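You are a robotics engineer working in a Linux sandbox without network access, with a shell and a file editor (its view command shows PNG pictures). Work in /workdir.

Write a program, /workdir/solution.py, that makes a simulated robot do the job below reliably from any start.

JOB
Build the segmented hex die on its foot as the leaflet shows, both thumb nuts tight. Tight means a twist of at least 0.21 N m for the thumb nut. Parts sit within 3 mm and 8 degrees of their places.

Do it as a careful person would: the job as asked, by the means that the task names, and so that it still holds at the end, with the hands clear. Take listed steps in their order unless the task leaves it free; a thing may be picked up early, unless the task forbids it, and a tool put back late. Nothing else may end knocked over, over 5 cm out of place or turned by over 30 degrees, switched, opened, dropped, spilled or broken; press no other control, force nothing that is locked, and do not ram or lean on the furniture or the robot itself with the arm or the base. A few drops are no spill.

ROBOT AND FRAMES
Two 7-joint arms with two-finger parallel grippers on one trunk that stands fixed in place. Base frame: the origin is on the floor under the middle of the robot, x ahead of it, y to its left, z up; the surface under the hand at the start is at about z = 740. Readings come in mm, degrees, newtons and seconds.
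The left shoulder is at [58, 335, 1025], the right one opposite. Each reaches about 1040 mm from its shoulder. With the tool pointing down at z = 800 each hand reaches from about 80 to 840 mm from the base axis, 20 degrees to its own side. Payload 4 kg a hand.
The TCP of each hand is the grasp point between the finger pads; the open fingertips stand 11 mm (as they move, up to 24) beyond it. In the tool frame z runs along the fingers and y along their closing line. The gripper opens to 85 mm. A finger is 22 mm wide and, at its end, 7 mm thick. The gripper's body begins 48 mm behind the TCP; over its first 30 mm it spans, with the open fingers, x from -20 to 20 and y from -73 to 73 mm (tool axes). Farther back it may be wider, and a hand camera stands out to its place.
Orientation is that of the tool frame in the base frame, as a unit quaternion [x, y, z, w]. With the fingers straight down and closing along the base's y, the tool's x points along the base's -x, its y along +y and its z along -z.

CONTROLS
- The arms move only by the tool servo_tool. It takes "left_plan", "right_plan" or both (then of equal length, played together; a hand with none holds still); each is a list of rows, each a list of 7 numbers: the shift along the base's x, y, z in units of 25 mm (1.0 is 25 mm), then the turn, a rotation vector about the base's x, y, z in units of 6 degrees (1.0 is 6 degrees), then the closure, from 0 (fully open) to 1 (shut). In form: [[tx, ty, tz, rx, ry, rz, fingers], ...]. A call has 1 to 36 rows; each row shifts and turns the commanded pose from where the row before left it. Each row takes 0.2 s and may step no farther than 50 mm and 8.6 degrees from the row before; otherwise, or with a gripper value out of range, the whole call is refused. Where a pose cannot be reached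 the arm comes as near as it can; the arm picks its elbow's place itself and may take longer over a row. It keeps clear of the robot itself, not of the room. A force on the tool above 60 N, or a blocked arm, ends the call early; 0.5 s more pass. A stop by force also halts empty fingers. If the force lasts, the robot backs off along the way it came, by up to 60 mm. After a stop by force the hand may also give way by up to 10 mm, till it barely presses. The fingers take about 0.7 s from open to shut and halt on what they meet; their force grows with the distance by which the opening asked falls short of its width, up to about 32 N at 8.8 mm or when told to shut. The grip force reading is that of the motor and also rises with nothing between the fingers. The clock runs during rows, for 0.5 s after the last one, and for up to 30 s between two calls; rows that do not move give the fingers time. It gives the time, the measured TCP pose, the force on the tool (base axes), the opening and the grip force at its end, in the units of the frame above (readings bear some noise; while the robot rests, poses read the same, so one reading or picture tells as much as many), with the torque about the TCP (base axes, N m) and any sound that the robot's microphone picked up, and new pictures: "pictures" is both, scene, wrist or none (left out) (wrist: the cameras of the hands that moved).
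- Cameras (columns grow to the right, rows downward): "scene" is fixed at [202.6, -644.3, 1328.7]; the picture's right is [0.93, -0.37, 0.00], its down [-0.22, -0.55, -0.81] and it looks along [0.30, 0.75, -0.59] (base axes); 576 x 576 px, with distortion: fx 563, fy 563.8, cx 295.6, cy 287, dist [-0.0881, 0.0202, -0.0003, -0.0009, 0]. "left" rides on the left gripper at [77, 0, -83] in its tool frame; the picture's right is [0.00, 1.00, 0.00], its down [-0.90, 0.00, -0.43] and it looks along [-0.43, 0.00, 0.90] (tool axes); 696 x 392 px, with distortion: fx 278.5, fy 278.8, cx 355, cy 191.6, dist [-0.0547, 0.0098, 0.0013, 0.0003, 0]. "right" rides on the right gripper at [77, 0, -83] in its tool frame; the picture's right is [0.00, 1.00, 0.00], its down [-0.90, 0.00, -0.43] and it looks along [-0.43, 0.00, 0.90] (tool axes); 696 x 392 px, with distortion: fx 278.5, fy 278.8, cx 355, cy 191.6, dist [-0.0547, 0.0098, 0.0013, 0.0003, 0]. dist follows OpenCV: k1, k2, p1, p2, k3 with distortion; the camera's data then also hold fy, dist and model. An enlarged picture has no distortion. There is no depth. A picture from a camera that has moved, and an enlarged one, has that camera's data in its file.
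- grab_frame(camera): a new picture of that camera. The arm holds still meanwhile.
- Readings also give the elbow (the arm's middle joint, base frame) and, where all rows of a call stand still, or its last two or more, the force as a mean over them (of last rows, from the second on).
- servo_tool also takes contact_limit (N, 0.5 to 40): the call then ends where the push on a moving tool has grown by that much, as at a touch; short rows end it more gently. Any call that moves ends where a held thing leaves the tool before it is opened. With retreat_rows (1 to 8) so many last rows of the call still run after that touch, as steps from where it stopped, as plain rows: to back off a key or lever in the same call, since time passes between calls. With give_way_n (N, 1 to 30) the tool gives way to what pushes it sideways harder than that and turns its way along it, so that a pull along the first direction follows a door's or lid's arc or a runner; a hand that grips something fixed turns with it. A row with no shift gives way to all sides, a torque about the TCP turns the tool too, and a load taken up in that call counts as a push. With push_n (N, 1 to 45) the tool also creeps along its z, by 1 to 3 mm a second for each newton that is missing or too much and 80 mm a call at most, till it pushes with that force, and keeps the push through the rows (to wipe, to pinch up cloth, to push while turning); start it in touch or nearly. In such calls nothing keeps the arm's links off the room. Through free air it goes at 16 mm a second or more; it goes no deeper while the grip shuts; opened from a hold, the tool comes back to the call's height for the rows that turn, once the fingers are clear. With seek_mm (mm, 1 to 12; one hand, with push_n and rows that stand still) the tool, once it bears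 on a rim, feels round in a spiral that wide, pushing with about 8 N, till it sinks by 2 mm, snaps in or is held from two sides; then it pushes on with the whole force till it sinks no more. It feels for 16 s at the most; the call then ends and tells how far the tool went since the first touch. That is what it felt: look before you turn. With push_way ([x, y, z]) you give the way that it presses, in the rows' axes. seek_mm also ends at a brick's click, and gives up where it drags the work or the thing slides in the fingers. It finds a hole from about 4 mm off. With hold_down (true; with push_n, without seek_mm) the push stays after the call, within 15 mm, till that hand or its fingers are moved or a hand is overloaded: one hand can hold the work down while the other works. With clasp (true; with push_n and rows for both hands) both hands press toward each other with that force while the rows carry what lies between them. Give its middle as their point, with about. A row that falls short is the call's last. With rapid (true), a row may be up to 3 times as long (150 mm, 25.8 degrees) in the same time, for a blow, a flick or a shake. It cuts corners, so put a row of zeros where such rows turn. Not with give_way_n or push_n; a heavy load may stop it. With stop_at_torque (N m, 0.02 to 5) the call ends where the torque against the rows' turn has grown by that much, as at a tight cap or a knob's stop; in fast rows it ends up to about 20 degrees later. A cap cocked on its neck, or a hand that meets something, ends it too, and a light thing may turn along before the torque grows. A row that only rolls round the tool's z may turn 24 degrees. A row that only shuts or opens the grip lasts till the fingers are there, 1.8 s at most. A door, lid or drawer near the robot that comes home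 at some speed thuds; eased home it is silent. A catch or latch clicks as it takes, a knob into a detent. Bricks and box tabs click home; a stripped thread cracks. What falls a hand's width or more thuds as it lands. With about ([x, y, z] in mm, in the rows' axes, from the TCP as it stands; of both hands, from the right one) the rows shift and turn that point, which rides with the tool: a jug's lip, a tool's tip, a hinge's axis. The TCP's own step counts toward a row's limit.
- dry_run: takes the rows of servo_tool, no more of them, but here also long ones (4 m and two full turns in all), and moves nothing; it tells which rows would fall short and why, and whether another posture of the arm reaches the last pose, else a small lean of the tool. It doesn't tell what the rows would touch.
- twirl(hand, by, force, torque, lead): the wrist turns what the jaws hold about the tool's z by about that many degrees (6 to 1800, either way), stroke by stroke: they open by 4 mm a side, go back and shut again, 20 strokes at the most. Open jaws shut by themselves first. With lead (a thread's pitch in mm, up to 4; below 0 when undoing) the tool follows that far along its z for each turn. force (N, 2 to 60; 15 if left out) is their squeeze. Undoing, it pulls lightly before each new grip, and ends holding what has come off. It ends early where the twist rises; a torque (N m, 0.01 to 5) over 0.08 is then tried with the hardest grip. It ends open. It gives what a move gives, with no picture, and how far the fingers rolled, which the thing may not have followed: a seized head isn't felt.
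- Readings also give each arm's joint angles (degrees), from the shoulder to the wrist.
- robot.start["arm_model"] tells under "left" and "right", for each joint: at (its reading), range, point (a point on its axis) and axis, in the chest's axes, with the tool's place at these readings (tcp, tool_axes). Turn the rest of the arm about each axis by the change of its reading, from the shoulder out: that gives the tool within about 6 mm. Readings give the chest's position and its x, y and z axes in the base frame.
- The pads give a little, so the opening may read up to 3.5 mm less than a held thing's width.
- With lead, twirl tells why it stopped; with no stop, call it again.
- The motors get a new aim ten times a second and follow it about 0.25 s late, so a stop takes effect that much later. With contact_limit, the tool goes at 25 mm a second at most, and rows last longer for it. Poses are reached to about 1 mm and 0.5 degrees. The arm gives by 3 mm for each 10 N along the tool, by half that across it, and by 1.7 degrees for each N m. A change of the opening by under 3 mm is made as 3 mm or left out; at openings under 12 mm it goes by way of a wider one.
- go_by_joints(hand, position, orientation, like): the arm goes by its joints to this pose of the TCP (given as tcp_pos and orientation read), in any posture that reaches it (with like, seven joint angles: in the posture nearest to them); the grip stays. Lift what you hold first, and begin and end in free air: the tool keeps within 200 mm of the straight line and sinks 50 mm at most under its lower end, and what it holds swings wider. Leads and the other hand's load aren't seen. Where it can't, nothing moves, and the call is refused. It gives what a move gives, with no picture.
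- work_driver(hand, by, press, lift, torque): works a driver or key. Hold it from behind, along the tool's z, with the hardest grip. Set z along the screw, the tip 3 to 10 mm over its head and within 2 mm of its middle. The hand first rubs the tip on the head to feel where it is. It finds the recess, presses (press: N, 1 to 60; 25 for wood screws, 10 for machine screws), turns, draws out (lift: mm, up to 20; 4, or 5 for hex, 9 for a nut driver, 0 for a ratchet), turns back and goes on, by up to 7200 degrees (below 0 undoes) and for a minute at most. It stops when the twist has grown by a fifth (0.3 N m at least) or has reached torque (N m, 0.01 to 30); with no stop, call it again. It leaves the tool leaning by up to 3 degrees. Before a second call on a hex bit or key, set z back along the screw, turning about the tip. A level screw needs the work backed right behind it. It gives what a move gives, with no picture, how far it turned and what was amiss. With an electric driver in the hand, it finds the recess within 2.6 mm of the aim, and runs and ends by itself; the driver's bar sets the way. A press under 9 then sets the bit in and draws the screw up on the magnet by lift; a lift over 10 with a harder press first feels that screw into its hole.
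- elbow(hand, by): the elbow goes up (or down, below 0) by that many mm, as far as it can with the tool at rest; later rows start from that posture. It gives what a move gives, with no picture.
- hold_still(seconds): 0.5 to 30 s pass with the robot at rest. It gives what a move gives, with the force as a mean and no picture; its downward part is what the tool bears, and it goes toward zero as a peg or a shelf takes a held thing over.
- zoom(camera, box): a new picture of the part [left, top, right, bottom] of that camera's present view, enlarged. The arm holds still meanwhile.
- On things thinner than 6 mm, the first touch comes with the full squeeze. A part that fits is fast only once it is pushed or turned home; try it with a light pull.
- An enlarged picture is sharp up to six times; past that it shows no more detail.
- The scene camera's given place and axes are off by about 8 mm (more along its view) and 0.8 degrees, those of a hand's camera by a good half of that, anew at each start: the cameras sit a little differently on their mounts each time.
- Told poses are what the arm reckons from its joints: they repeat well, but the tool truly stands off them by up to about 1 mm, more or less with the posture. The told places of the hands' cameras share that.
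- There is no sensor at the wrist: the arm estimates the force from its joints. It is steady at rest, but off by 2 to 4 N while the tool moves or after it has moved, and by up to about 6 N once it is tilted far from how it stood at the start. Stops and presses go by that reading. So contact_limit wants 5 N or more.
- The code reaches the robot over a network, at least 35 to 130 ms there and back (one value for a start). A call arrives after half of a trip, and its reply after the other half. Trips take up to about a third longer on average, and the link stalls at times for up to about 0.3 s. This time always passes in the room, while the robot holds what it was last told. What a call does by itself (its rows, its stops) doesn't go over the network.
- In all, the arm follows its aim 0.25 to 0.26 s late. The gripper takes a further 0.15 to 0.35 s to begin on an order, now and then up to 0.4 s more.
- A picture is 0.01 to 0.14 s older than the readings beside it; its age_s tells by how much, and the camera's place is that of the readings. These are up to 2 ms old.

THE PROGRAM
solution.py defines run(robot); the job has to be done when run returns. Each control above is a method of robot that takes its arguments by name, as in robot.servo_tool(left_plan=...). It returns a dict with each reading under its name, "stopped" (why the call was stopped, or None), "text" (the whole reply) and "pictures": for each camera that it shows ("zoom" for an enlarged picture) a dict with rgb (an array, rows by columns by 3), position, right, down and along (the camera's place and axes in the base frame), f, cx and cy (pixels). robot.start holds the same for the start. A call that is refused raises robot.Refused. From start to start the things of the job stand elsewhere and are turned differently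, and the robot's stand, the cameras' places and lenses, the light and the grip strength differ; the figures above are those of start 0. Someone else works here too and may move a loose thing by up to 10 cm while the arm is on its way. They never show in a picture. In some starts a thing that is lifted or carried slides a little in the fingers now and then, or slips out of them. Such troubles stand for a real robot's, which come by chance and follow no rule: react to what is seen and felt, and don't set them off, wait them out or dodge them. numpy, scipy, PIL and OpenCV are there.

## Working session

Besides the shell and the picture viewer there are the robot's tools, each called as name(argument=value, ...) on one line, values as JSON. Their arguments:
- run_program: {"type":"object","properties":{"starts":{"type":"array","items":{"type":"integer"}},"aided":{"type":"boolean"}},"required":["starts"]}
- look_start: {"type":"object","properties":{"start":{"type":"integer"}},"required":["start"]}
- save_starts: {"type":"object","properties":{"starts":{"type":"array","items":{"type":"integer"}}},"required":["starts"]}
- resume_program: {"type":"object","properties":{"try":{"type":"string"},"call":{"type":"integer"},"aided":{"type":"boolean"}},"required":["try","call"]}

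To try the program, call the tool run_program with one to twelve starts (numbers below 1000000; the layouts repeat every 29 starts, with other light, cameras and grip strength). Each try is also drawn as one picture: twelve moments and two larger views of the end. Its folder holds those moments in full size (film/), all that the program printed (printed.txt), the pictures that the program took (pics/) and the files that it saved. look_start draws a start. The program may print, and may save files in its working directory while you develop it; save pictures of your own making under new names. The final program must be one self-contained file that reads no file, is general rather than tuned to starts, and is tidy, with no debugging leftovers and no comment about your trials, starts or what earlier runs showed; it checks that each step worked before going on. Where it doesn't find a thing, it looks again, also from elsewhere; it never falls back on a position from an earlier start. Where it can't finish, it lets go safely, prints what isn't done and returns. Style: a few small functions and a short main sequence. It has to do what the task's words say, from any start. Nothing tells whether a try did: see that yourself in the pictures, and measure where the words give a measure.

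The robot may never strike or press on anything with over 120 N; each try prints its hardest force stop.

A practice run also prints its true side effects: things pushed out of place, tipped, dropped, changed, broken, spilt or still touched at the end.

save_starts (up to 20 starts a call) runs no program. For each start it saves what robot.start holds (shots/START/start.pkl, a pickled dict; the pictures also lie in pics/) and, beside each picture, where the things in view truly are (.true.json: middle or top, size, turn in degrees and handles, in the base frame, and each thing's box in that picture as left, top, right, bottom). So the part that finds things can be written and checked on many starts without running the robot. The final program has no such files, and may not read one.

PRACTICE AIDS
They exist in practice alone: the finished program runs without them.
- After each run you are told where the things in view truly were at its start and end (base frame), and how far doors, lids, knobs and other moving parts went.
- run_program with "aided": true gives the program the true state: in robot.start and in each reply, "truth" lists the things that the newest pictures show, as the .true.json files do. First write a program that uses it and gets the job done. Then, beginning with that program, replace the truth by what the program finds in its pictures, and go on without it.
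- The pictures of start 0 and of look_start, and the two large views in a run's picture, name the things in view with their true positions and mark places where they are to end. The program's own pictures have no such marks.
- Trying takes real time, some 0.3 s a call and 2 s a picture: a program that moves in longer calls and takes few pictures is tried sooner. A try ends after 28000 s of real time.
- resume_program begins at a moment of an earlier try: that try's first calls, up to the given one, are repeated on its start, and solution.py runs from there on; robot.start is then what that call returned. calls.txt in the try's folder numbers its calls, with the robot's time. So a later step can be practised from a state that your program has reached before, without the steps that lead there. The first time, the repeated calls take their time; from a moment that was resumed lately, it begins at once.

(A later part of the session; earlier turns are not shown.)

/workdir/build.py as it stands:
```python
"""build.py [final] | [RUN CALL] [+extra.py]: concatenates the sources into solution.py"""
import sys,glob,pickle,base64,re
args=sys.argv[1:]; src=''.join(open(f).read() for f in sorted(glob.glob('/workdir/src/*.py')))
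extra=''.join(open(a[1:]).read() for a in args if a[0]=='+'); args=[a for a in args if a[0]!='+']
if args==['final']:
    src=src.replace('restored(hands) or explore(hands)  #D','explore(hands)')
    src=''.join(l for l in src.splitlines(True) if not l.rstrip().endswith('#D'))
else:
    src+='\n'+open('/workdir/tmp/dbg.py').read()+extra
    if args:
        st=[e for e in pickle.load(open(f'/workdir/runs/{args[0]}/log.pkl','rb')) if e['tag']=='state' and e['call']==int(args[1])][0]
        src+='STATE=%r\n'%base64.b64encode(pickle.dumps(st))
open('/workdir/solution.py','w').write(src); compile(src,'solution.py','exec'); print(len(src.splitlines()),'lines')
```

run_program(starts=[0,1,2,3,4,5,6,7,8,9,10,11], aided=true)

```text
start 0: the program ran to its end; ended at 1376 s after 689 calls; force stops 0; side effects: none; picture: runs/034_start0/film.png
truly, at the start (base frame, mm): carbide segment middle [522.0, -196.0, 770.0], turned 18.0 degrees; carbide segment middle [586.0, -105.0, 770.0], turned -34.0 degrees; carbide segment middle [574.0, -26.0, 770.0], turned -117.0 degrees; carbide segment middle [439.0, 34.0, 770.0], turned -95.0 degrees; carbide segment middle [398.0, -241.0, 758.0], turned -60.0 degrees; carbide segment middle [572.0, -258.0, 747.0], turned 2.0 degrees; stress ring middle [506.0, 358.0, 763.0], turned 152.0 degrees; hexagon setting bar middle [573.0, 158.0, 782.0], turned -147.0 degrees; face washer middle [407.0, 349.0, 756.0], turned 4.0 degrees; clamp plate middle [593.0, 260.0, 764.0], turned -90.0 degrees; thumb nut middle [431.0, -51.0, 760.0], turned 53.0 degrees; thumb nut middle [624.0, 30.0, 760.0], turned 46.0 degrees; die foot middle [505.0, 60.0, 794.0], turned -90.0 degrees; hex die board middle [505.0, 60.0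, 750.0], turned -90.0 degrees; hex die leaflet middle [793.0, 10.0, 873.0], turned -86.0 degrees
truly, at the end (base frame, mm): carbide segment middle [521.0, 52.0, 786.0], turned -30.0 degrees; carbide segment middle [505.0, 43.0, 786.0], turned -91.0 degrees; carbide segment middle [520.0, 69.0, 786.0], turned 30.0 degrees; carbide segment middle [490.0, 69.0, 786.0], turned 150.0 degrees; carbide segment middle [505.0, 77.0, 786.0], turned 91.0 degrees; carbide segment middle [490.0, 52.0, 786.0], turned -150.0 degrees; stress ring middle [506.0, 60.0, 789.0], turned 90.0 degrees; hexagon setting bar middle [506.0, 60.0, 806.0], turned -150.0 degrees; face washer middle [505.0, 60.0, 808.0], turned -7.0 degrees; clamp plate middle [505.0, 60.0, 818.0], turned -90.0 degrees; thumb nut middle [505.0, 110.0, 830.0], turned 44.0 degrees; thumb nut middle [505.0, 10.0, 830.0], turned 13.0 degrees; cloth middle [626.0, -620.0, 761.0], its own corners [[536.0, -705.0, 750.0], [536.0, -599.0, 747.0], [704.0, -615.0, 741.0], [638.0, -723.0, 746.0]], 23% lying open
Trying again: the segment is no longer where it was.
Trying again: the segment has left the fingers.
drop segment [501   4 865]
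Trying again: the segment has left the fingers.
drop stress ring [505 358 807]
Trying again: the stress ring has left the fingers.
drop washer [406 349 794]
Trying again: the washer has left the fingers.
drop clamp plate [504  60 832]
Trying again: the clamp plate has left the fingers.
Trying again: the thumb nut has left the fingers.
drop thumb nut [505  10 834]
The die is built and both thumb nuts are tight.
end real 1534 cpu 129 calls 689 mem 343

start 1: the program ran to its end; ended at 1527 s after 701 calls; force stops 0; side effects: none; picture: runs/034_start1/film.png
truly, at the start (base frame, mm): carbide segment middle [250.0, -302.0, 747.0], turned -72.0 degrees; carbide segment middle [335.0, 102.0, 770.0], turned 162.0 degrees; carbide segment middle [296.0, -17.0, 770.0], turned 83.0 degrees; carbide segment middle [566.0, -41.0, 747.0], turned -54.0 degrees; carbide segment middle [283.0, -210.0, 770.0], turned -90.0 degrees; carbide segment middle [513.0, -247.0, 770.0], turned 48.0 degrees; stress ring middle [409.0, 238.0, 765.0], turned -176.0 degrees; hexagon setting bar middle [319.0, 47.0, 782.0], turned 69.0 degrees; face washer middle [301.0, -107.0, 756.0], turned 97.0 degrees; clamp plate middle [493.0, 160.0, 764.0], turned -90.0 degrees; thumb nut middle [265.0, 96.0, 750.0], turned 62.0 degrees; thumb nut middle [513.0, 5.0, 760.0], turned 151.0 degrees; die foot middle [405.0, -40.0, 794.0], turned -90.0 degrees; hex die board middle [405.0, -40.0, 750.0], turned -90.0 degrees; hex die leaflet middle [684.0, -71.0, 873.0], turned -86.0 degrees
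truly, at the end (base frame, mm): carbide segment middle [405.0, -22.0, 786.0], turned 90.0 degrees; carbide segment middle [420.0, -32.0, 786.0], turned 30.0 degrees; carbide segment middle [390.0, -31.0, 786.0], turned 150.0 degrees; carbide segment middle [390.0, -48.0, 786.0], turned -150.0 degrees; carbide segment middle [419.0, -49.0, 786.0], turned -31.0 degrees; carbide segment middle [405.0, -57.0, 786.0], turned -90.0 degrees; stress ring middle [405.0, -40.0, 789.0], turned 170.0 degrees; hexagon setting bar middle [405.0, -39.0, 806.0], turned 90.0 degrees; face washer middle [405.0, -40.0, 808.0], turned 80.0 degrees; clamp plate middle [404.0, -40.0, 818.0], turned -90.0 degrees; thumb nut middle [404.0, -90.0, 830.0], turned -42.0 degrees; thumb nut middle [405.0, 10.0, 830.0], turned 117.0 degrees; cloth middle [526.0, -720.0, 761.0], its own corners [[436.0, -805.0, 750.0], [436.0, -699.0, 747.0], [604.0, -715.0, 741.0], [538.0, -823.0, 746.0]], 23% lying open
drop segment [295 -17 815]
Trying again: the segment has left the fingers.
drop segment [294 -17 815]
Trying again: the segment has left the fingers.
drop segment [349  93 816]
Trying again: the segment has left the fingers.
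Trying again: the segment is no longer where it was.
drop stress ring [432 185 811]
Trying again: the stress ring has left the fingers.
drop washer [ 300 -107  801]
Trying again: the washer has left the fingers.
The die is built and both thumb nuts are tight.
end real 1617 cpu 146 calls 701 mem 323

start 2: the program ran to its end; ended at 1315 s after 643 calls; force stops 0; side effects: none; picture: runs/034_start2/film.png
truly, at the start (base frame, mm): carbide segment middle [599.0, -119.0, 770.0], turned 62.0 degrees; carbide segment middle [436.0, -48.0, 770.0], turned 92.0 degrees; carbide segment middle [478.0, -156.0, 770.0], turned 84.0 degrees; carbide segment middle [396.0, -184.0, 770.0], turned -146.0 degrees; carbide segment middle [619.0, -190.0, 770.0], turned -126.0 degrees; carbide segment middle [626.0, 60.0, 770.0], turned 167.0 degrees; stress ring middle [388.0, 122.0, 765.0], turned -46.0 degrees; hexagon setting bar middle [436.0, 20.0, 782.0], turned -106.0 degrees; face washer middle [390.0, 279.0, 756.0], turned 142.0 degrees; clamp plate middle [593.0, 210.0, 764.0], turned -90.0 degrees; thumb nut middle [489.0, 173.0, 760.0], turned 50.0 degrees; thumb nut middle [364.0, 194.0, 752.0], turned -21.0 degrees; die foot middle [505.0, 10.0, 794.0], turned -90.0 degrees; hex die board middle [505.0, 10.0, 750.0], turned -90.0 degrees; hex die leaflet middle [766.0, 22.0, 873.0], turned -92.0 degrees
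truly, at the end (base frame, mm): carbide segment middle [505.0, -7.0, 786.0], turned -90.0 degrees; carbide segment middle [520.0, 19.0, 786.0], turned 29.0 degrees; carbide segment middle [490.0, 20.0, 786.0], turned 149.0 degrees; carbide segment middle [520.0, 2.0, 786.0], turned -30.0 degrees; carbide segment middle [505.0, 28.0, 786.0], turned 90.0 degrees; carbide segment middle [490.0, 2.0, 786.0], turned -151.0 degrees; stress ring middle [505.0, 11.0, 789.0], turned -46.0 degrees; hexagon setting bar middle [505.0, 10.0, 806.0], turned -90.0 degrees; face washer middle [505.0, 11.0, 808.0], turned 144.0 degrees; clamp plate middle [505.0, 10.0, 818.0], turned -90.0 degrees; thumb nut middle [505.0, 61.0, 830.0], turned 19.0 degrees; thumb nut middle [505.0, -39.0, 830.0], turned -63.0 degrees; cloth middle [626.0, -670.0, 761.0], its own corners [[536.0, -755.0, 750.0], [536.0, -649.0, 747.0], [704.0, -664.0, 741.0], [638.0, -773.0, 746.0]], 23% lying open
drop segment [597  42 815]
Trying again: the segment has left the fingers.
drop segment [523   1 811]
Trying again: the segment has left the fingers.
drop segment [ 560 -110  792]
Trying again: the segment has left the fingers.
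Trying again: the segment has turned in the fingers.
Trying again: the segment has turned in the fingers.
Trying again: the stress ring is no longer where it was.
drop stress ring [505  11 800]
drop thumb nut [505  60 839]
drop thumb nut [355 200 777]
Trying again: the thumb nut has left the fingers.
The die is built and both thumb nuts are tight.
end real 1436 cpu 120 calls 643 mem 324

start 3: the program ran to its end; ended at 1291 s after 610 calls; force stops 0; side effects: none; picture: runs/034_start3/film.png
truly, at the start (base frame, mm): carbide segment middle [287.0, -6.0, 770.0], turned -114.0 degrees; carbide segment middle [547.0, -198.0, 758.0], turned -168.0 degrees; carbide segment middle [291.0, -179.0, 770.0], turned 64.0 degrees; carbide segment middle [389.0, -228.0, 770.0], turned 145.0 degrees; carbide segment middle [525.0, -56.0, 770.0], turned 124.0 degrees; carbide segment middle [499.0, -136.0, 770.0], turned 70.0 degrees; stress ring middle [381.0, 69.0, 765.0], turned -88.0 degrees; hexagon setting bar middle [474.0, -82.0, 782.0], turned 144.0 degrees; face washer middle [428.0, 142.0, 756.0], turned 8.0 degrees; clamp plate middle [493.0, 160.0, 764.0], turned -90.0 degrees; thumb nut middle [544.0, 17.0, 752.0], turned -125.0 degrees; thumb nut middle [488.0, 24.0, 760.0], turned -179.0 degrees; hex die leaflet middle [711.0, -103.0, 873.0], turned -94.0 degrees; die foot middle [405.0, -40.0, 794.0], turned -90.0 degrees; hex die board middle [405.0, -40.0, 750.0], turned -90.0 degrees
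truly, at the end (base frame, mm): carbide segment middle [420.0, -30.0, 786.0], turned 29.0 degrees; carbide segment middle [405.0, -22.0, 786.0], turned 89.0 degrees; carbide segment middle [390.0, -31.0, 786.0], turned 150.0 degrees; carbide segment middle [420.0, -48.0, 786.0], turned -30.0 degrees; stress ring middle [405.0, -39.0, 789.0], turned -86.0 degrees; hexagon setting bar middle [405.0, -40.0, 806.0], turned 150.0 degrees; face washer middle [405.0, -39.0, 808.0], turned -10.0 degrees; clamp plate middle [405.0, -39.0, 818.0], turned -91.0 degrees; thumb nut middle [405.0, -89.0, 830.0], turned 90.0 degrees; thumb nut middle [405.0, 11.0, 830.0], turned 156.0 degrees; cloth middle [526.0, -720.0, 761.0], its own corners [[436.0, -805.0, 750.0], [436.0, -699.0, 747.0], [604.0, -714.0, 741.0], [538.0, -823.0, 746.0]], 23% lying open
drop segment [423 -49 811]
Trying again: the segment has left the fingers.
drop segment [ 345 -117  816]
Trying again: the segment has left the fingers.
drop hex bar [405 -39 809]
drop clamp plate [405 -40 840]
Trying again: the clamp plate has left the fingers.
drop thumb nut [405  10 839]
The die is built and both thumb nuts are tight.
end real 1436 cpu 109 calls 610 mem 325

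start 4: the program ran to its end; ended at 1232 s after 601 calls; force stops 0; side effects: none; picture: runs/034_start4/film.png
truly, at the start (base frame, mm): carbide segment middle [565.0, 109.0, 770.0], turned 80.0 degrees; carbide segment middle [475.0, -50.0, 770.0], turned -98.0 degrees; carbide segment middle [539.0, -127.0, 770.0], turned 69.0 degrees; carbide segment middle [484.0, -262.0, 748.0], turned -160.0 degrees; carbide segment middle [460.0, -86.0, 770.0], turned 101.0 degrees; carbide segment middle [541.0, 22.0, 770.0], turned -94.0 degrees; stress ring middle [338.0, 111.0, 765.0], turned 115.0 degrees; hexagon setting bar middle [551.0, -43.0, 782.0], turned 98.0 degrees; face washer middle [427.0, 331.0, 756.0], turned 132.0 degrees; clamp plate middle [543.0, 260.0, 764.0], turned -90.0 degrees; thumb nut middle [329.0, 1.0, 760.0], turned -150.0 degrees; thumb nut middle [309.0, 269.0, 754.0], turned 88.0 degrees; die foot middle [455.0, 60.0, 794.0], turned -90.0 degrees; hex die leaflet middle [757.0, 8.0, 873.0], turned -97.0 degrees; hex die board middle [455.0, 60.0, 750.0], turned -90.0 degrees
truly, at the end (base frame, mm): carbide segment middle [441.0, 70.0, 786.0], turned 149.0 degrees; carbide segment middle [455.0, 43.0, 786.0], turned -92.0 degrees; carbide segment middle [456.0, 78.0, 786.0], turned 89.0 degrees; carbide segment middle [440.0, 52.0, 786.0], turned -152.0 degrees; carbide segment middle [470.0, 68.0, 786.0], turned 30.0 degrees; carbide segment middle [470.0, 51.0, 786.0], turned -31.0 degrees; stress ring middle [455.0, 60.0, 789.0], turned 133.0 degrees; hexagon setting bar middle [455.0, 61.0, 806.0], turned 90.0 degrees; face washer middle [455.0, 60.0, 808.0], turned 120.0 degrees; clamp plate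 middle [455.0, 60.0, 818.0], turned -91.0 degrees; thumb nut middle [455.0, 110.0, 830.0], turned -149.0 degrees; thumb nut middle [455.0, 10.0, 830.0], turned 123.0 degrees; cloth middle [576.0, -620.0, 761.0], its own corners [[486.0, -705.0, 750.0], [486.0, -599.0, 747.0], [654.0, -615.0, 741.0], [588.0, -723.0, 746.0]], 23% lying open
drop segment [473  49 803]
Trying again: the segment has left the fingers.
drop stress ring [339 111 795]
Trying again: the stress ring has left the fingers.
drop clamp plate [456  60 841]
Trying again: the clamp plate has left the fingers.
drop thumb nut [329   0 804]
Trying again: the thumb nut has left the fingers.
drop thumb nut [384 279 760]
The die is built and both thumb nuts are tight.
end real 1356 cpu 92 calls 601 mem 323

start 5: the program ran to its end; ended at 1788 s after 822 calls; force stops 0; side effects: none; picture: runs/034_start5/film.png
truly, at the start (base frame, mm): carbide segment middle [466.0, -75.0, 770.0], turned 142.0 degrees; carbide segment middle [584.0, -365.0, 770.0], turned -23.0 degrees; carbide segment middle [646.0, -293.0, 770.0], turned 152.0 degrees; carbide segment middle [464.0, -221.0, 770.0], turned -49.0 degrees; carbide segment middle [616.0, -406.0, 747.0], turned -5.0 degrees; carbide segment middle [563.0, -211.0, 770.0], turned 72.0 degrees; stress ring middle [411.0, 110.0, 761.0], turned -130.0 degrees; hexagon setting bar middle [389.0, -257.0, 750.0], turned -93.0 degrees; face washer middle [496.0, 186.0, 756.0], turned -3.0 degrees; clamp plate middle [643.0, 110.0, 764.0], turned -90.0 degrees; thumb nut middle [694.0, -256.0, 752.0], turned 94.0 degrees; thumb nut middle [661.0, -46.0, 760.0], turned -57.0 degrees; die foot middle [555.0, -90.0, 794.0], turned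 -90.0 degrees; hex die board middle [555.0, -90.0, 750.0], turned -90.0 degrees
truly, at the end (base frame, mm): carbide segment middle [540.0, -82.0, 786.0], turned 150.0 degrees; carbide segment middle [570.0, -99.0, 786.0], turned -31.0 degrees; carbide segment middle [555.0, -107.0, 786.0], turned -91.0 degrees; carbide segment middle [570.0, -82.0, 786.0], turned 30.0 degrees; carbide segment middle [555.0, -73.0, 786.0], turned 90.0 degrees; stress ring middle [555.0, -90.0, 789.0], turned 171.0 degrees; hexagon setting bar middle [555.0, -90.0, 806.0], turned 30.0 degrees; face washer middle [554.0, -90.0, 808.0], turned -32.0 degrees; clamp plate middle [555.0, -90.0, 818.0], turned -90.0 degrees; thumb nut middle [555.0, -140.0, 830.0], turned 8.0 degrees; thumb nut middle [555.0, -40.0, 830.0], turned 76.0 degrees
drop segment [ 563 -211  815]
Trying again: the segment has left the fingers.
drop segment [ 663 -349  761]
drop stress ring [554 -90 824]
Trying again: the stress ring has left the fingers.
drop hex bar [ 448 -209  827]
Trying again: the hex bar has left the fingers.
drop washer [567   9 852]
Trying again: the washer has left the fingers.
drop clamp plate [555 -90 848]
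Trying again: the clamp plate has left the fingers.
Trying again: the clamp plate had to be pushed.
Trying again: the clamp plate had to be pushed.
drop thumb nut [717 -49 777]
Trying again: the thumb nut has left the fingers.
drop thumb nut [ 695 -256  797]
Trying again: the thumb nut has left the fingers.
The die is built and both thumb nuts are tight.
end real 1974 cpu 348 calls 822 mem 324

start 6: the program ran to its end; ended at 1156 s after 540 calls; force stops 0; side effects: none; picture: runs/034_start6/film.png
truly, at the start (base frame, mm): carbide segment middle [424.0, -213.0, 770.0], turned 95.0 degrees; carbide segment middle [562.0, -172.0, 770.0], turned -162.0 degrees; carbide segment middle [343.0, 49.0, 770.0], turned 82.0 degrees; carbide segment middle [352.0, 143.0, 770.0], turned 92.0 degrees; carbide segment middle [549.0, 46.0, 770.0], turned -113.0 degrees; carbide segment middle [457.0, -59.0, 770.0], turned -97.0 degrees; stress ring middle [380.0, 195.0, 765.0], turned -90.0 degrees; hexagon setting bar middle [353.0, -164.0, 782.0], turned -110.0 degrees; face washer middle [351.0, 357.0, 754.0], turned -124.0 degrees; clamp plate middle [543.0, 260.0, 764.0], turned -90.0 degrees; thumb nut middle [381.0, -3.0, 760.0], turned -15.0 degrees; thumb nut middle [415.0, 360.0, 750.0], turned 10.0 degrees; die foot middle [455.0, 60.0, 794.0], turned -90.0 degrees; hex die board middle [455.0, 60.0, 750.0], turned -90.0 degrees; hex die leaflet middle [742.0, 160.0, 873.0], turned -88.0 degrees
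truly, at the end (base frame, mm): carbide segment middle [470.0, 52.0, 786.0], turned -31.0 degrees; carbide segment middle [471.0, 69.0, 786.0], turned 29.0 degrees; carbide segment middle [441.0, 69.0, 786.0], turned 150.0 degrees; carbide segment middle [455.0, 77.0, 786.0], turned 89.0 degrees; stress ring middle [455.0, 60.0, 789.0], turned -88.0 degrees; hexagon setting bar middle [455.0, 59.0, 806.0], turned -91.0 degrees; face washer middle [456.0, 60.0, 808.0], turned -128.0 degrees; clamp plate middle [456.0, 60.0, 818.0], turned -90.0 degrees; thumb nut middle [456.0, 110.0, 830.0], turned -28.0 degrees; thumb nut middle [455.0, 10.0, 830.0], turned -88.0 degrees; cloth middle [576.0, -620.0, 761.0], its own corners [[486.0, -705.0, 750.0], [486.0, -599.0, 747.0], [654.0, -615.0, 741.0], [588.0, -723.0, 746.0]], 23% lying open
drop segment [471  50 828]
Trying again: the segment has left the fingers.
drop hex bar [454  60 824]
drop washer [455 108 853]
Trying again: the washer has left the fingers.
drop thumb nut [454 110 837]
The die is built and both thumb nuts are tight.
end real 1250 cpu 74 calls 540 mem 324

start 7: the program ran to its end; ended at 1836 s after 840 calls; force stops 0; side effects: none; picture: runs/034_start7/film.png
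truly, at the start (base frame, mm): carbide segment middle [597.0, -45.0, 758.0], turned -164.0 degrees; carbide segment middle [327.0, -210.0, 770.0], turned -179.0 degrees; carbide segment middle [463.0, -149.0, 770.0], turned -1.0 degrees; carbide segment middle [595.0, -173.0, 758.0], turned 13.0 degrees; carbide segment middle [316.0, 53.0, 758.0], turned 160.0 degrees; carbide segment middle [353.0, 22.0, 770.0], turned -72.0 degrees; stress ring middle [329.0, 123.0, 765.0], turned 178.0 degrees; hexagon setting bar middle [349.0, -72.0, 782.0], turned -132.0 degrees; face washer middle [468.0, 118.0, 756.0], turned -16.0 degrees; clamp plate middle [543.0, 160.0, 764.0], turned -90.0 degrees; thumb nut middle [467.0, 226.0, 760.0], turned 72.0 degrees; thumb nut middle [399.0, 275.0, 754.0], turned 0.0 degrees; die foot middle [455.0, -40.0, 794.0], turned -90.0 degrees; hex die board middle [455.0, -40.0, 750.0], turned -90.0 degrees; hex die leaflet middle [750.0, -72.0, 873.0], turned -94.0 degrees
truly, at the end (base frame, mm): carbide segment middle [470.0, -49.0, 786.0], turned -31.0 degrees; carbide segment middle [455.0, -57.0, 786.0], turned -91.0 degrees; carbide segment middle [440.0, -31.0, 786.0], turned 149.0 degrees; carbide segment middle [455.0, -22.0, 786.0], turned 89.0 degrees; carbide segment middle [440.0, -48.0, 786.0], turned -151.0 degrees; carbide segment middle [470.0, -32.0, 786.0], turned 28.0 degrees; stress ring middle [455.0, -39.0, 789.0], turned -171.0 degrees; hexagon setting bar middle [454.0, -40.0, 806.0], turned -151.0 degrees; face washer middle [454.0, -40.0, 808.0], turned -33.0 degrees; clamp plate middle [455.0, -40.0, 818.0], turned -91.0 degrees; thumb nut middle [455.0, 10.0, 830.0], turned 28.0 degrees; thumb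 nut middle [455.0, -90.0, 830.0], turned 14.0 degrees; cloth middle [576.0, -720.0, 761.0], its own corners [[486.0, -805.0, 750.0], [486.0, -699.0, 747.0], [654.0, -714.0, 741.0], [588.0, -823.0, 746.0]], 23% lying open
drop segment [437 -30 805]
Trying again: the segment has left the fingers.
drop segment [ 387 -162  816]
Trying again: the segment has left the fingers.
Trying again: the segment has left the fingers.
drop segment [ 401 -220  793]
Trying again: the segment has left the fingers.
Trying again: the segment has left the fingers.
Trying again: the segment has turned in the fingers.
Trying again: the segment has left the fingers.
drop hex bar [455 -40 830]
Trying again: the hex bar has left the fingers.
drop washer [455 -41 848]
Trying again: the washer has left the fingers.
drop clamp plate [491  16 853]
Trying again: the clamp plate has left the fingers.
Trying again: the thumb nut has left the fingers.
Trying again: the thumb nut has left the fingers.
drop thumb nut [347 219 788]
Trying again: the thumb nut has left the fingers.
The die is built and both thumb nuts are tight.
end real 1870 cpu 240 calls 840 mem 325

start 8: the program ran to its end; ended at 1594 s after 815 calls; force stops 0; side effects: none; picture: runs/034_start8/film.png
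truly, at the start (base frame, mm): carbide segment middle [536.0, -39.0, 770.0], turned 159.0 degrees; carbide segment middle [533.0, -131.0, 770.0], turned 14.0 degrees; carbide segment middle [616.0, -148.0, 748.0], turned -115.0 degrees; carbide segment middle [609.0, -244.0, 747.0], turned 89.0 degrees; carbide segment middle [330.0, -131.0, 770.0], turned -8.0 degrees; carbide segment middle [502.0, -183.0, 770.0], turned -21.0 degrees; stress ring middle [339.0, 17.0, 765.0], turned 83.0 degrees; hexagon setting bar middle [544.0, -191.0, 782.0], turned 163.0 degrees; face washer middle [419.0, 74.0, 756.0], turned -28.0 degrees; clamp plate middle [543.0, 110.0, 764.0], turned -90.0 degrees; thumb nut middle [356.0, 216.0, 754.0], turned -1.0 degrees; thumb nut middle [291.0, 79.0, 748.0], turned -82.0 degrees; die foot middle [455.0, -90.0, 794.0], turned -90.0 degrees; hex die leaflet middle [733.0, -171.0, 873.0], turned -91.0 degrees; hex die board middle [455.0, -90.0, 750.0], turned -90.0 degrees
truly, at the end (base frame, mm): carbide segment middle [440.0, -80.0, 786.0], turned 149.0 degrees; carbide segment middle [470.0, -81.0, 786.0], turned 30.0 degrees; carbide segment middle [440.0, -98.0, 786.0], turned -151.0 degrees; carbide segment middle [455.0, -72.0, 786.0], turned 90.0 degrees; carbide segment middle [470.0, -98.0, 786.0], turned -30.0 degrees; carbide segment middle [455.0, -107.0, 786.0], turned -90.0 degrees; stress ring middle [454.0, -89.0, 789.0], turned 67.0 degrees; hexagon setting bar middle [455.0, -90.0, 806.0], turned -151.0 degrees; face washer middle [455.0, -90.0, 808.0], turned -51.0 degrees; clamp plate middle [454.0, -90.0, 818.0], turned -91.0 degrees; thumb nut middle [455.0, -140.0, 830.0], turned -169.0 degrees; thumb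 nut middle [456.0, -40.0, 830.0], turned 105.0 degrees; cloth middle [576.0, -770.0, 761.0], its own corners [[486.0, -855.0, 750.0], [486.0, -749.0, 747.0], [654.0, -764.0, 741.0], [588.0, -873.0, 746.0]], 23% lying open
drop segment [469 -80 800]
Trying again: the segment has left the fingers.
Trying again: the segment has left the fingers.
drop hex bar [460 -94 846]
Trying again: the hex bar has left the fingers.
drop washer [456 -70 852]
Trying again: the washer has left the fingers.
drop clamp plate [526  41 820]
Trying again: the clamp plate has left the fingers.
drop thumb nut [289  53 787]
Trying again: the thumb nut has left the fingers.
Trying again: the thumb nut is no longer where it was.
Trying again: the thumb nut has left the fingers.
drop thumb nut [356 217 790]
Trying again: the thumb nut has left the fingers.
Trying again: the thumb nut has left the fingers.
The die is built and both thumb nuts are tight.
end real 1813 cpu 195 calls 815 mem 326

start 9: the program ran to its end; ended at 1697 s after 742 calls; force stops 0; side effects: none; picture: runs/034_start9/film.png
truly, at the start (base frame, mm): carbide segment middle [520.0, -6.0, 770.0], turned -62.0 degrees; carbide segment middle [464.0, -311.0, 770.0], turned -177.0 degrees; carbide segment middle [276.0, -112.0, 770.0], turned 138.0 degrees; carbide segment middle [377.0, -290.0, 770.0], turned -165.0 degrees; carbide segment middle [244.0, -319.0, 747.0], turned 105.0 degrees; carbide segment middle [444.0, -212.0, 770.0], turned 58.0 degrees; stress ring middle [300.0, 45.0, 765.0], turned -159.0 degrees; hexagon setting bar middle [318.0, -360.0, 750.0], turned -38.0 degrees; face washer middle [397.0, 216.0, 756.0], turned 114.0 degrees; clamp plate middle [493.0, 160.0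, 764.0], turned -90.0 degrees; thumb nut middle [300.0, -70.0, 760.0], turned 171.0 degrees; thumb nut middle [265.0, 245.0, 752.0], turned 167.0 degrees; die foot middle [405.0, -40.0, 794.0], turned -90.0 degrees; hex die board middle [405.0, -40.0, 750.0], turned -90.0 degrees; hex die leaflet middle [671.0, -37.0, 873.0], turned -86.0 degrees
truly, at the end (base frame, mm): carbide segment middle [419.0, -31.0, 786.0], turned 30.0 degrees; carbide segment middle [405.0, -57.0, 786.0], turned -90.0 degrees; carbide segment middle [389.0, -31.0, 786.0], turned 150.0 degrees; carbide segment middle [404.0, -23.0, 786.0], turned 89.0 degrees; carbide segment middle [389.0, -48.0, 786.0], turned -150.0 degrees; carbide segment middle [419.0, -48.0, 786.0], turned -30.0 degrees; stress ring middle [404.0, -40.0, 789.0], turned -174.0 degrees; hexagon setting bar middle [404.0, -40.0, 806.0], turned 30.0 degrees; face washer middle [405.0, -40.0, 808.0], turned 112.0 degrees; clamp plate middle [405.0, -40.0, 818.0], turned -90.0 degrees; thumb nut middle [405.0, 10.0, 830.0], turned 133.0 degrees; thumb nut middle [404.0, -90.0, 830.0], turned -180.0 degrees; cloth middle [526.0, -720.0, 761.0], its own corners [[436.0, -805.0, 750.0], [436.0, -699.0, 747.0], [604.0, -714.0, 741.0], [538.0, -823.0, 746.0]], 23% lying open
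drop segment [405 -20 828]
Trying again: the segment has left the fingers.
drop stress ring [300  45 810]
Trying again: the stress ring has left the fingers.
drop hex bar [ 333 -280  786]
drop washer [405 -41 829]
Trying again: the washer has left the fingers.
drop clamp plate [424 -14 852]
Trying again: the clamp plate has left the fingers.
Trying again: the clamp plate had to be pushed.
Trying again: the clamp plate had to be pushed.
Trying again: the clamp plate had to be pushed.
drop thumb nut [265 245 790]
Trying again: the thumb nut has left the fingers.
drop thumb nut [315 161 805]
Trying again: the thumb nut has left the fingers.
The die is built and both thumb nuts are tight.
end real 1973 cpu 401 calls 742 mem 327

start 10: the program ran to its end; ended at 1397 s after 663 calls; force stops 0; side effects: none; picture: runs/034_start10/film.png
truly, at the start (base frame, mm): carbide segment middle [331.0, -238.0, 770.0], turned -95.0 degrees; carbide segment middle [528.0, -320.0, 770.0], turned -42.0 degrees; carbide segment middle [295.0, -151.0, 747.0], turned -92.0 degrees; carbide segment middle [504.0, -242.0, 770.0], turned 38.0 degrees; carbide segment middle [507.0, -367.0, 770.0], turned 130.0 degrees; carbide segment middle [557.0, -283.0, 770.0], turned 113.0 degrees; stress ring middle [350.0, -63.0, 765.0], turned -24.0 degrees; hexagon setting bar middle [328.0, -326.0, 782.0], turned 164.0 degrees; face washer middle [339.0, 46.0, 756.0], turned -54.0 degrees; clamp plate middle [543.0, 110.0, 764.0], turned -90.0 degrees; thumb nut middle [359.0, 169.0, 760.0], turned 35.0 degrees; thumb nut middle [568.0, -29.0, 760.0], turned -45.0 degrees; die foot middle [455.0, -90.0, 794.0], turned -90.0 degrees; hex die board middle [455.0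, -90.0, 750.0], turned -90.0 degrees; hex die leaflet middle [725.0, -15.0, 873.0], turned -86.0 degrees
truly, at the end (base frame, mm): carbide segment middle [455.0, -72.0, 786.0], turned 90.0 degrees; carbide segment middle [454.0, -107.0, 786.0], turned -91.0 degrees; carbide segment middle [440.0, -98.0, 786.0], turned -151.0 degrees; carbide segment middle [440.0, -81.0, 786.0], turned 150.0 degrees; carbide segment middle [469.0, -99.0, 786.0], turned -31.0 degrees; carbide segment middle [470.0, -81.0, 786.0], turned 29.0 degrees; stress ring middle [455.0, -90.0, 789.0], turned -53.0 degrees; hexagon setting bar middle [455.0, -90.0, 806.0], turned -151.0 degrees; face washer middle [455.0, -89.0, 808.0], turned -71.0 degrees; clamp plate middle [455.0, -90.0, 818.0], turned -90.0 degrees; thumb nut middle [455.0, -40.0, 830.0], turned 14.0 degrees; thumb nut middle [455.0, -140.0, 830.0], turned -68.0 degrees; cloth middle [576.0, -770.0, 761.0], its own corners [[486.0, -855.0, 750.0], [486.0, -749.0, 747.0], [654.0, -764.0, 741.0], [588.0, -873.0, 746.0]], 23% lying open
drop segment [ 493 -154  835]
Trying again: the segment has left the fingers.
drop segment [470 -98 796]
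drop stress ring [351 -63 787]
Trying again: the stress ring has left the fingers.
drop clamp plate [500 -20 852]
Trying again: the clamp plate has left the fingers.
drop thumb nut [359 169 789]
Trying again: the thumb nut has left the fingers.
drop thumb nut [ 469 -129  855]
Trying again: the thumb nut has left the fingers.
The die is built and both thumb nuts are tight.
end real 1642 cpu 190 calls 663 mem 324

start 11: the program ran to its end; ended at 1191 s after 552 calls; force stops 0; side effects: none; picture: runs/034_start11/film.png
truly, at the start (base frame, mm): carbide segment middle [596.0, -63.0, 770.0], turned 128.0 degrees; carbide segment middle [571.0, -217.0, 770.0], turned -15.0 degrees; carbide segment middle [611.0, -130.0, 770.0], turned -96.0 degrees; carbide segment middle [652.0, 166.0, 770.0], turned 98.0 degrees; carbide segment middle [684.0, 67.0, 770.0], turned -17.0 degrees; carbide segment middle [434.0, 2.0, 770.0], turned -158.0 degrees; stress ring middle [435.0, 128.0, 765.0], turned 171.0 degrees; hexagon setting bar middle [669.0, -82.0, 782.0], turned 97.0 degrees; face washer middle [554.0, 199.0, 756.0], turned -38.0 degrees; clamp plate middle [643.0, 260.0, 764.0], turned -90.0 degrees; thumb nut middle [534.0, -56.0, 760.0], turned 178.0 degrees; thumb nut middle [629.0, 121.0, 760.0], turned 77.0 degrees; die foot middle [555.0, 60.0, 794.0], turned -90.0 degrees; hex die board middle [555.0, 60.0, 750.0], turned -90.0 degrees
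truly, at the end (base frame, mm): carbide segment middle [569.0, 51.0, 786.0], turned -31.0 degrees; carbide segment middle [539.0, 52.0, 786.0], turned -150.0 degrees; carbide segment middle [555.0, 78.0, 786.0], turned 90.0 degrees; carbide segment middle [570.0, 69.0, 786.0], turned 30.0 degrees; carbide segment middle [554.0, 43.0, 786.0], turned -90.0 degrees; carbide segment middle [540.0, 69.0, 786.0], turned 149.0 degrees; stress ring middle [555.0, 60.0, 789.0], turned 178.0 degrees; hexagon setting bar middle [555.0, 61.0, 806.0], turned 90.0 degrees; face washer middle [555.0, 60.0, 808.0], turned -53.0 degrees; clamp plate middle [555.0, 61.0, 818.0], turned -90.0 degrees; thumb nut middle [555.0, 110.0, 830.0], turned 180.0 degrees; thumb nut middle [554.0, 10.0, 830.0], turned 54.0 degrees; cloth middle [676.0, -620.0, 761.0], its own corners [[586.0, -705.0, 750.0], [586.0, -599.0, 747.0], [754.0, -614.0, 741.0], [688.0, -723.0, 746.0]], 23% lying open
Trying again: the segment has left the fingers.
drop thumb nut [534 -55 785]
Trying again: the thumb nut has left the fingers.
The die is built and both thumb nuts are tight.
end real 1286 cpu 88 calls 552 mem 323
```

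```bash
cd /workdir && cp -r src tmp/src_ctx9c && python build.py final && cp solution.py tmp/solution_final_b.py
cat runs/034_start*/printed.txt | grep -c "^drop"; for s in 5 9; do echo "== $s"; awk '/DROP clamp plate/{f=1} f{print} /== step 10/{if(f)exit}' runs/034_start$s/notes.txt | cut -c1-230; done; grep -h "sits 7\|NOT 7" runs/034_start*/notes.txt | awk '{print $2,$3,$6}' | sort | awk '{c[$1" "$2]++} END{for(k in c)print k,c[k]}'; grep -h "sits 7" runs/034_start*/notes.txt | awk '{print $6}' | sort -n | head -5 | tr '\n' ' '; grep -h "foot seen" runs/034_start*/notes.txt | awk '{print $NF}' | tr -d ')' | sort -n | head -5 | tr '\n' ' '
```

```text
1814 lines
65
== 5
[465] DROP clamp plate row 10 of 13 [554.96 -90.13 847.68] tilt 0.16
[466] TROUBLE the clamp plate has left the fingers
[466] == step 9 recover clock 933.40 real 949 cpu 99
[472] foot seen (626.17 0.52)
[472] SITS NOT 9 clamp plate 0.20 [-0.74 -1.02  2.82] 9.19
[472] sits 7 hex bar 0.63 [-0.18 -0.21  0.23] 0.44
[476] around [554.79 -90.27 761.08] ((ate 0.65 [619 -77 759] 9) (nut 0.68 [661 -46 760] 0))
[476] == step 9 advance clock 954.00 real 1075 cpu 173
[484] close clamp plate 0.73 [619.42 -77.11 759.68] [-0.01  0.11 -0.99] None
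[489] shoved clamp plate [619.42 -77.11 759.68] [ 40.9  -34.32   0.  ] 0.00 [ 40.04 -35.41  -2.94]
[489] TROUBLE the clamp plate had to be pushed
[489] == step 9 recover clock 1021.60 real 1118 cpu 174
[495] foot seen (931.05 0.65)
[495] SITS NOT 9 clamp plate 0.20 [-0.13 -0.6  -5.05] 2.35
[495] sits 7 hex bar 0.73 [-0.19 -0.25 -0.12] 0.77
[499] around [554.79 -90.27 761.08] ((ate 0.70 [626 -80 757] 0) (nut 0.72 [663 -47 760] 0))
[503] around [ 649.   -120.25  761.08] ((ate 0.68 [625 -80 757] 0) (nut 0.72 [662 -46 760] 0) (nut 0.58 [ 694 -257  753] 58))
[503] == step 9 advance clock 1077.70 real 1263 cpu 253
[507] close clamp plate 0.71 [625.56 -79.58 756.58] [-0.  0. -1.] None
[512] shoved clamp plate [625.56 -79.58 756.58] [ 40.9  -34.32   0.  ] 0.00 [ 40.54 -33.25   0.6 ]
[512] TROUBLE the clamp plate had to be pushed
[512] == step 9 recover clock 1100.50 real 1301 cpu 254
[518] foot seen (882.35 0.62)
[518] SITS NOT 9 clamp plate 0.20 [ 2.15 -0.41  9.12] 15.33
[518] sits 7 hex bar 0.74 [-0.12 -0.16  0.22] 0.65
[522] around [554.79 -90.27 761.08] ((ate 0.74 [ 665 -112  757] 0))
[526] around [ 676.25 -120.1   761.08] ((ate 0.66 [ 665 -112  759] 0) (nut 0.70 [717 -50 748] 180) (nut 0.58 [ 694 -257  753] 58))
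[526] == step 9 advance clock 1157.10 real 1419 cpu 329
[530] close clamp plate 0.75 [ 664.73 -111.87  756.58] [-0. -0. -1.] (right 0.37 () False)
[533] last look (406.85 0.65) [0.02 0.38 0.41]
[536] gripped 43.90 44.00 [ 0.04 -0.01 -0.22] 0.00 34.70
[538] load 0.68 [ 0.16 -0.14 -0.84] [-0.12 -0.14  0.16] (452.00 96.72 391.95 392.34)
[540] load 0.70 [ 0.01 -0.03 -0.01] [ 0.17  0.01 -0.08] (470.83 151.36 411.10 -66.35)
[540] foot [0.28 0.47 0.01] 0.02 (302.02 0.66)
[542] lowered clamp plate [0.16 0.11 1.05] tips 38.66
[549] foot seen (295.09 0.38)
[549] sits 9 clamp plate 0.72 [ 0.35 -0.21  0.57] 0.93
[549] sits 7 hex bar 0.71 [ 0.31 -0.21  0.16] 1.28
[549] == step 10 advance clock 1199.40 real 1456 cpu 331
== 9
[393] DROP clamp plate row 5 of 10 [423.71 -14.34 852.47] tilt 0.11
[394] TROUBLE the clamp plate has left the fingers
[394] == step 9 recover clock 820.10 real 854 cpu 79
[400] foot seen (832.89 0.60)
[400] SITS NOT 9 clamp plate 0.18 [-0.13  0.49 -1.64] 5.27
[400] sits 7 hex bar 0.72 [-0.07  0.19 -0.92] 1.01
[404] around [404.68 -39.75 760.98] ((ate 0.69 [453  21 770] 47) (nut 0.68 [299 -70 760] 0) (nut 0.53 [568 -14 751] 59))
[404] == step 9 advance clock 840.10 real 1005 cpu 158
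[408] close clamp plate 0.78 [453.08  20.02 771.41] [ 0.    0.73 -0.68] None
[413] shoved clamp plate [453.08  20.02 771.41] [50.17 18.26  0.  ] 0.00 [51.72 19.03 -3.99]
[413] TROUBLE the clamp plate had to be pushed
[413] == step 9 recover clock 892.50 real 1037 cpu 158
[419] foot seen (880.53 0.61)
[419] SITS NOT 9 clamp plate 0.18 [-0.56 -0.89 -4.07] 5.46
[419] sits 7 hex bar 0.75 [-0.31 -0.14  0.24] 0.86
[423] around [404.68 -39.75 760.98] ((ate 0.70 [464  23 768] 36) (nut 0.70 [299 -70 760] 0) (nut 0.53 [568 -14 751] 59))
[427] around [493.66  36.91 760.98] ((ate 0.66 [464  23 768] 35))
[427] == step 9 advance clock 951.90 real 1163 cpu 232
[431] close clamp plate 0.71 [463.8   23.18 768.4 ] [ 0.    0.58 -0.81] None
[436] shoved clamp plate [463.8   23.18 768.4 ] [50.17 18.26  0.  ] 0.00 [ 51.22  19.35 -12.15]
[436] TROUBLE the clamp plate had to be pushed
[436] == step 9 recover clock 976.20 real 1185 cpu 233
[442] foot seen (935.13 0.61)
[442] SITS NOT 9 clamp plate 0.22 [ 1.01 -1.01  4.36] 11.02
[442] sits 7 hex bar 0.72 [-0.71 -0.02  0.12] 0.88
[446] around [404.68 -39.75 760.98] ((ate 0.66 [468  24 759] 8) (nut 0.70 [299 -70 760] 0))
[450] around [500.26  40.81 760.98] ((ate 0.70 [468  24 758] 8))
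[450] == step 9 advance clock 1035.50 real 1334 cpu 311
[454] close clamp plate 0.66 [468.1   23.62 759.14] [ 0.01  0.12 -0.99] None
[459] shoved clamp plate [468.1   23.62 759.14] [50.17 18.26  0.  ] 20.00 [51.33 17.86 -1.73]
[459] TROUBLE the clamp plate had to be pushed
[459] == step 9 recover clock 1058.70 real 1366 cpu 312
[466] foot seen (873.85 0.59)
[466] SITS NOT 9 clamp plate 0.23 [ 1.26 -1.33  3.25] 8.66
[466] sits 7 hex bar 0.70 [-0.62  0.04 -0.48] 1.09
[470] around [404.68 -39.75 760.98] ((ate 0.73 [507  43 756] 0) (nut 0.69 [299 -70 760] 0))
[474] around [507.13  45.62 760.98] ((ate 0.70 [507  43 756] 0))
[474] == step 9 advance clock 1119.10 real 1481 cpu 387
[478] close clamp plate 0.71 [507.62  43.05 756.48] [ 0.  0. -1.] (left 0.31 () False)
[481] last look (401.31 0.63) [ 0.27 -0.01  0.2 ]
[484] gripped 44.00 44.00 [ 0.23  0.17 -0.22] 0.00 34.80
[486] load 0.71 [ 0.23 -0.05 -0.47] [-0.01  0.14  0.18] (506.95 440.39 440.31 440.66)
[488] load 0.70 [-0.13  0.09  0.14] [ 0.04 -0.16 -0.14] (493.14 428.63 428.66 428.60)
[488] foot [-0.22 -0.26 -0.01] 0.07 (188.53 0.64)
[490] lowered clamp plate [ 0.51 -0.43  0.44] tips 38.58
[497] foot seen (367.86 0.41)
[497] sits 9 clamp plate 0.68 [ 0.11 -0.48  0.94] 0.30
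[497] sits 7 hex bar 0.65 [-0.36 -0.01  0.16] 0.80
[497] == step 10 advance clock 1163.80 real 1515 cpu 389
sits 7 106
SITS NOT 1
0.49 0.52 0.53 0.53 0.53 0.32 0.33 0.36 0.36 0.37 
```

```bash
cd /workdir && cmp solution.py tmp/solution_final_b.py && echo same && wc -l solution.py && python tmp/lint.py | grep -v "unused local"; grep -n "#D\|open(\|pickle\|truth" solution.py | head; ls runs | tail -5
```

```text
same
1814 solution.py
unused globals ['run']
unused attrs set()
long lines []
034_start5
034_start6
034_start7
034_start8
034_start9
```

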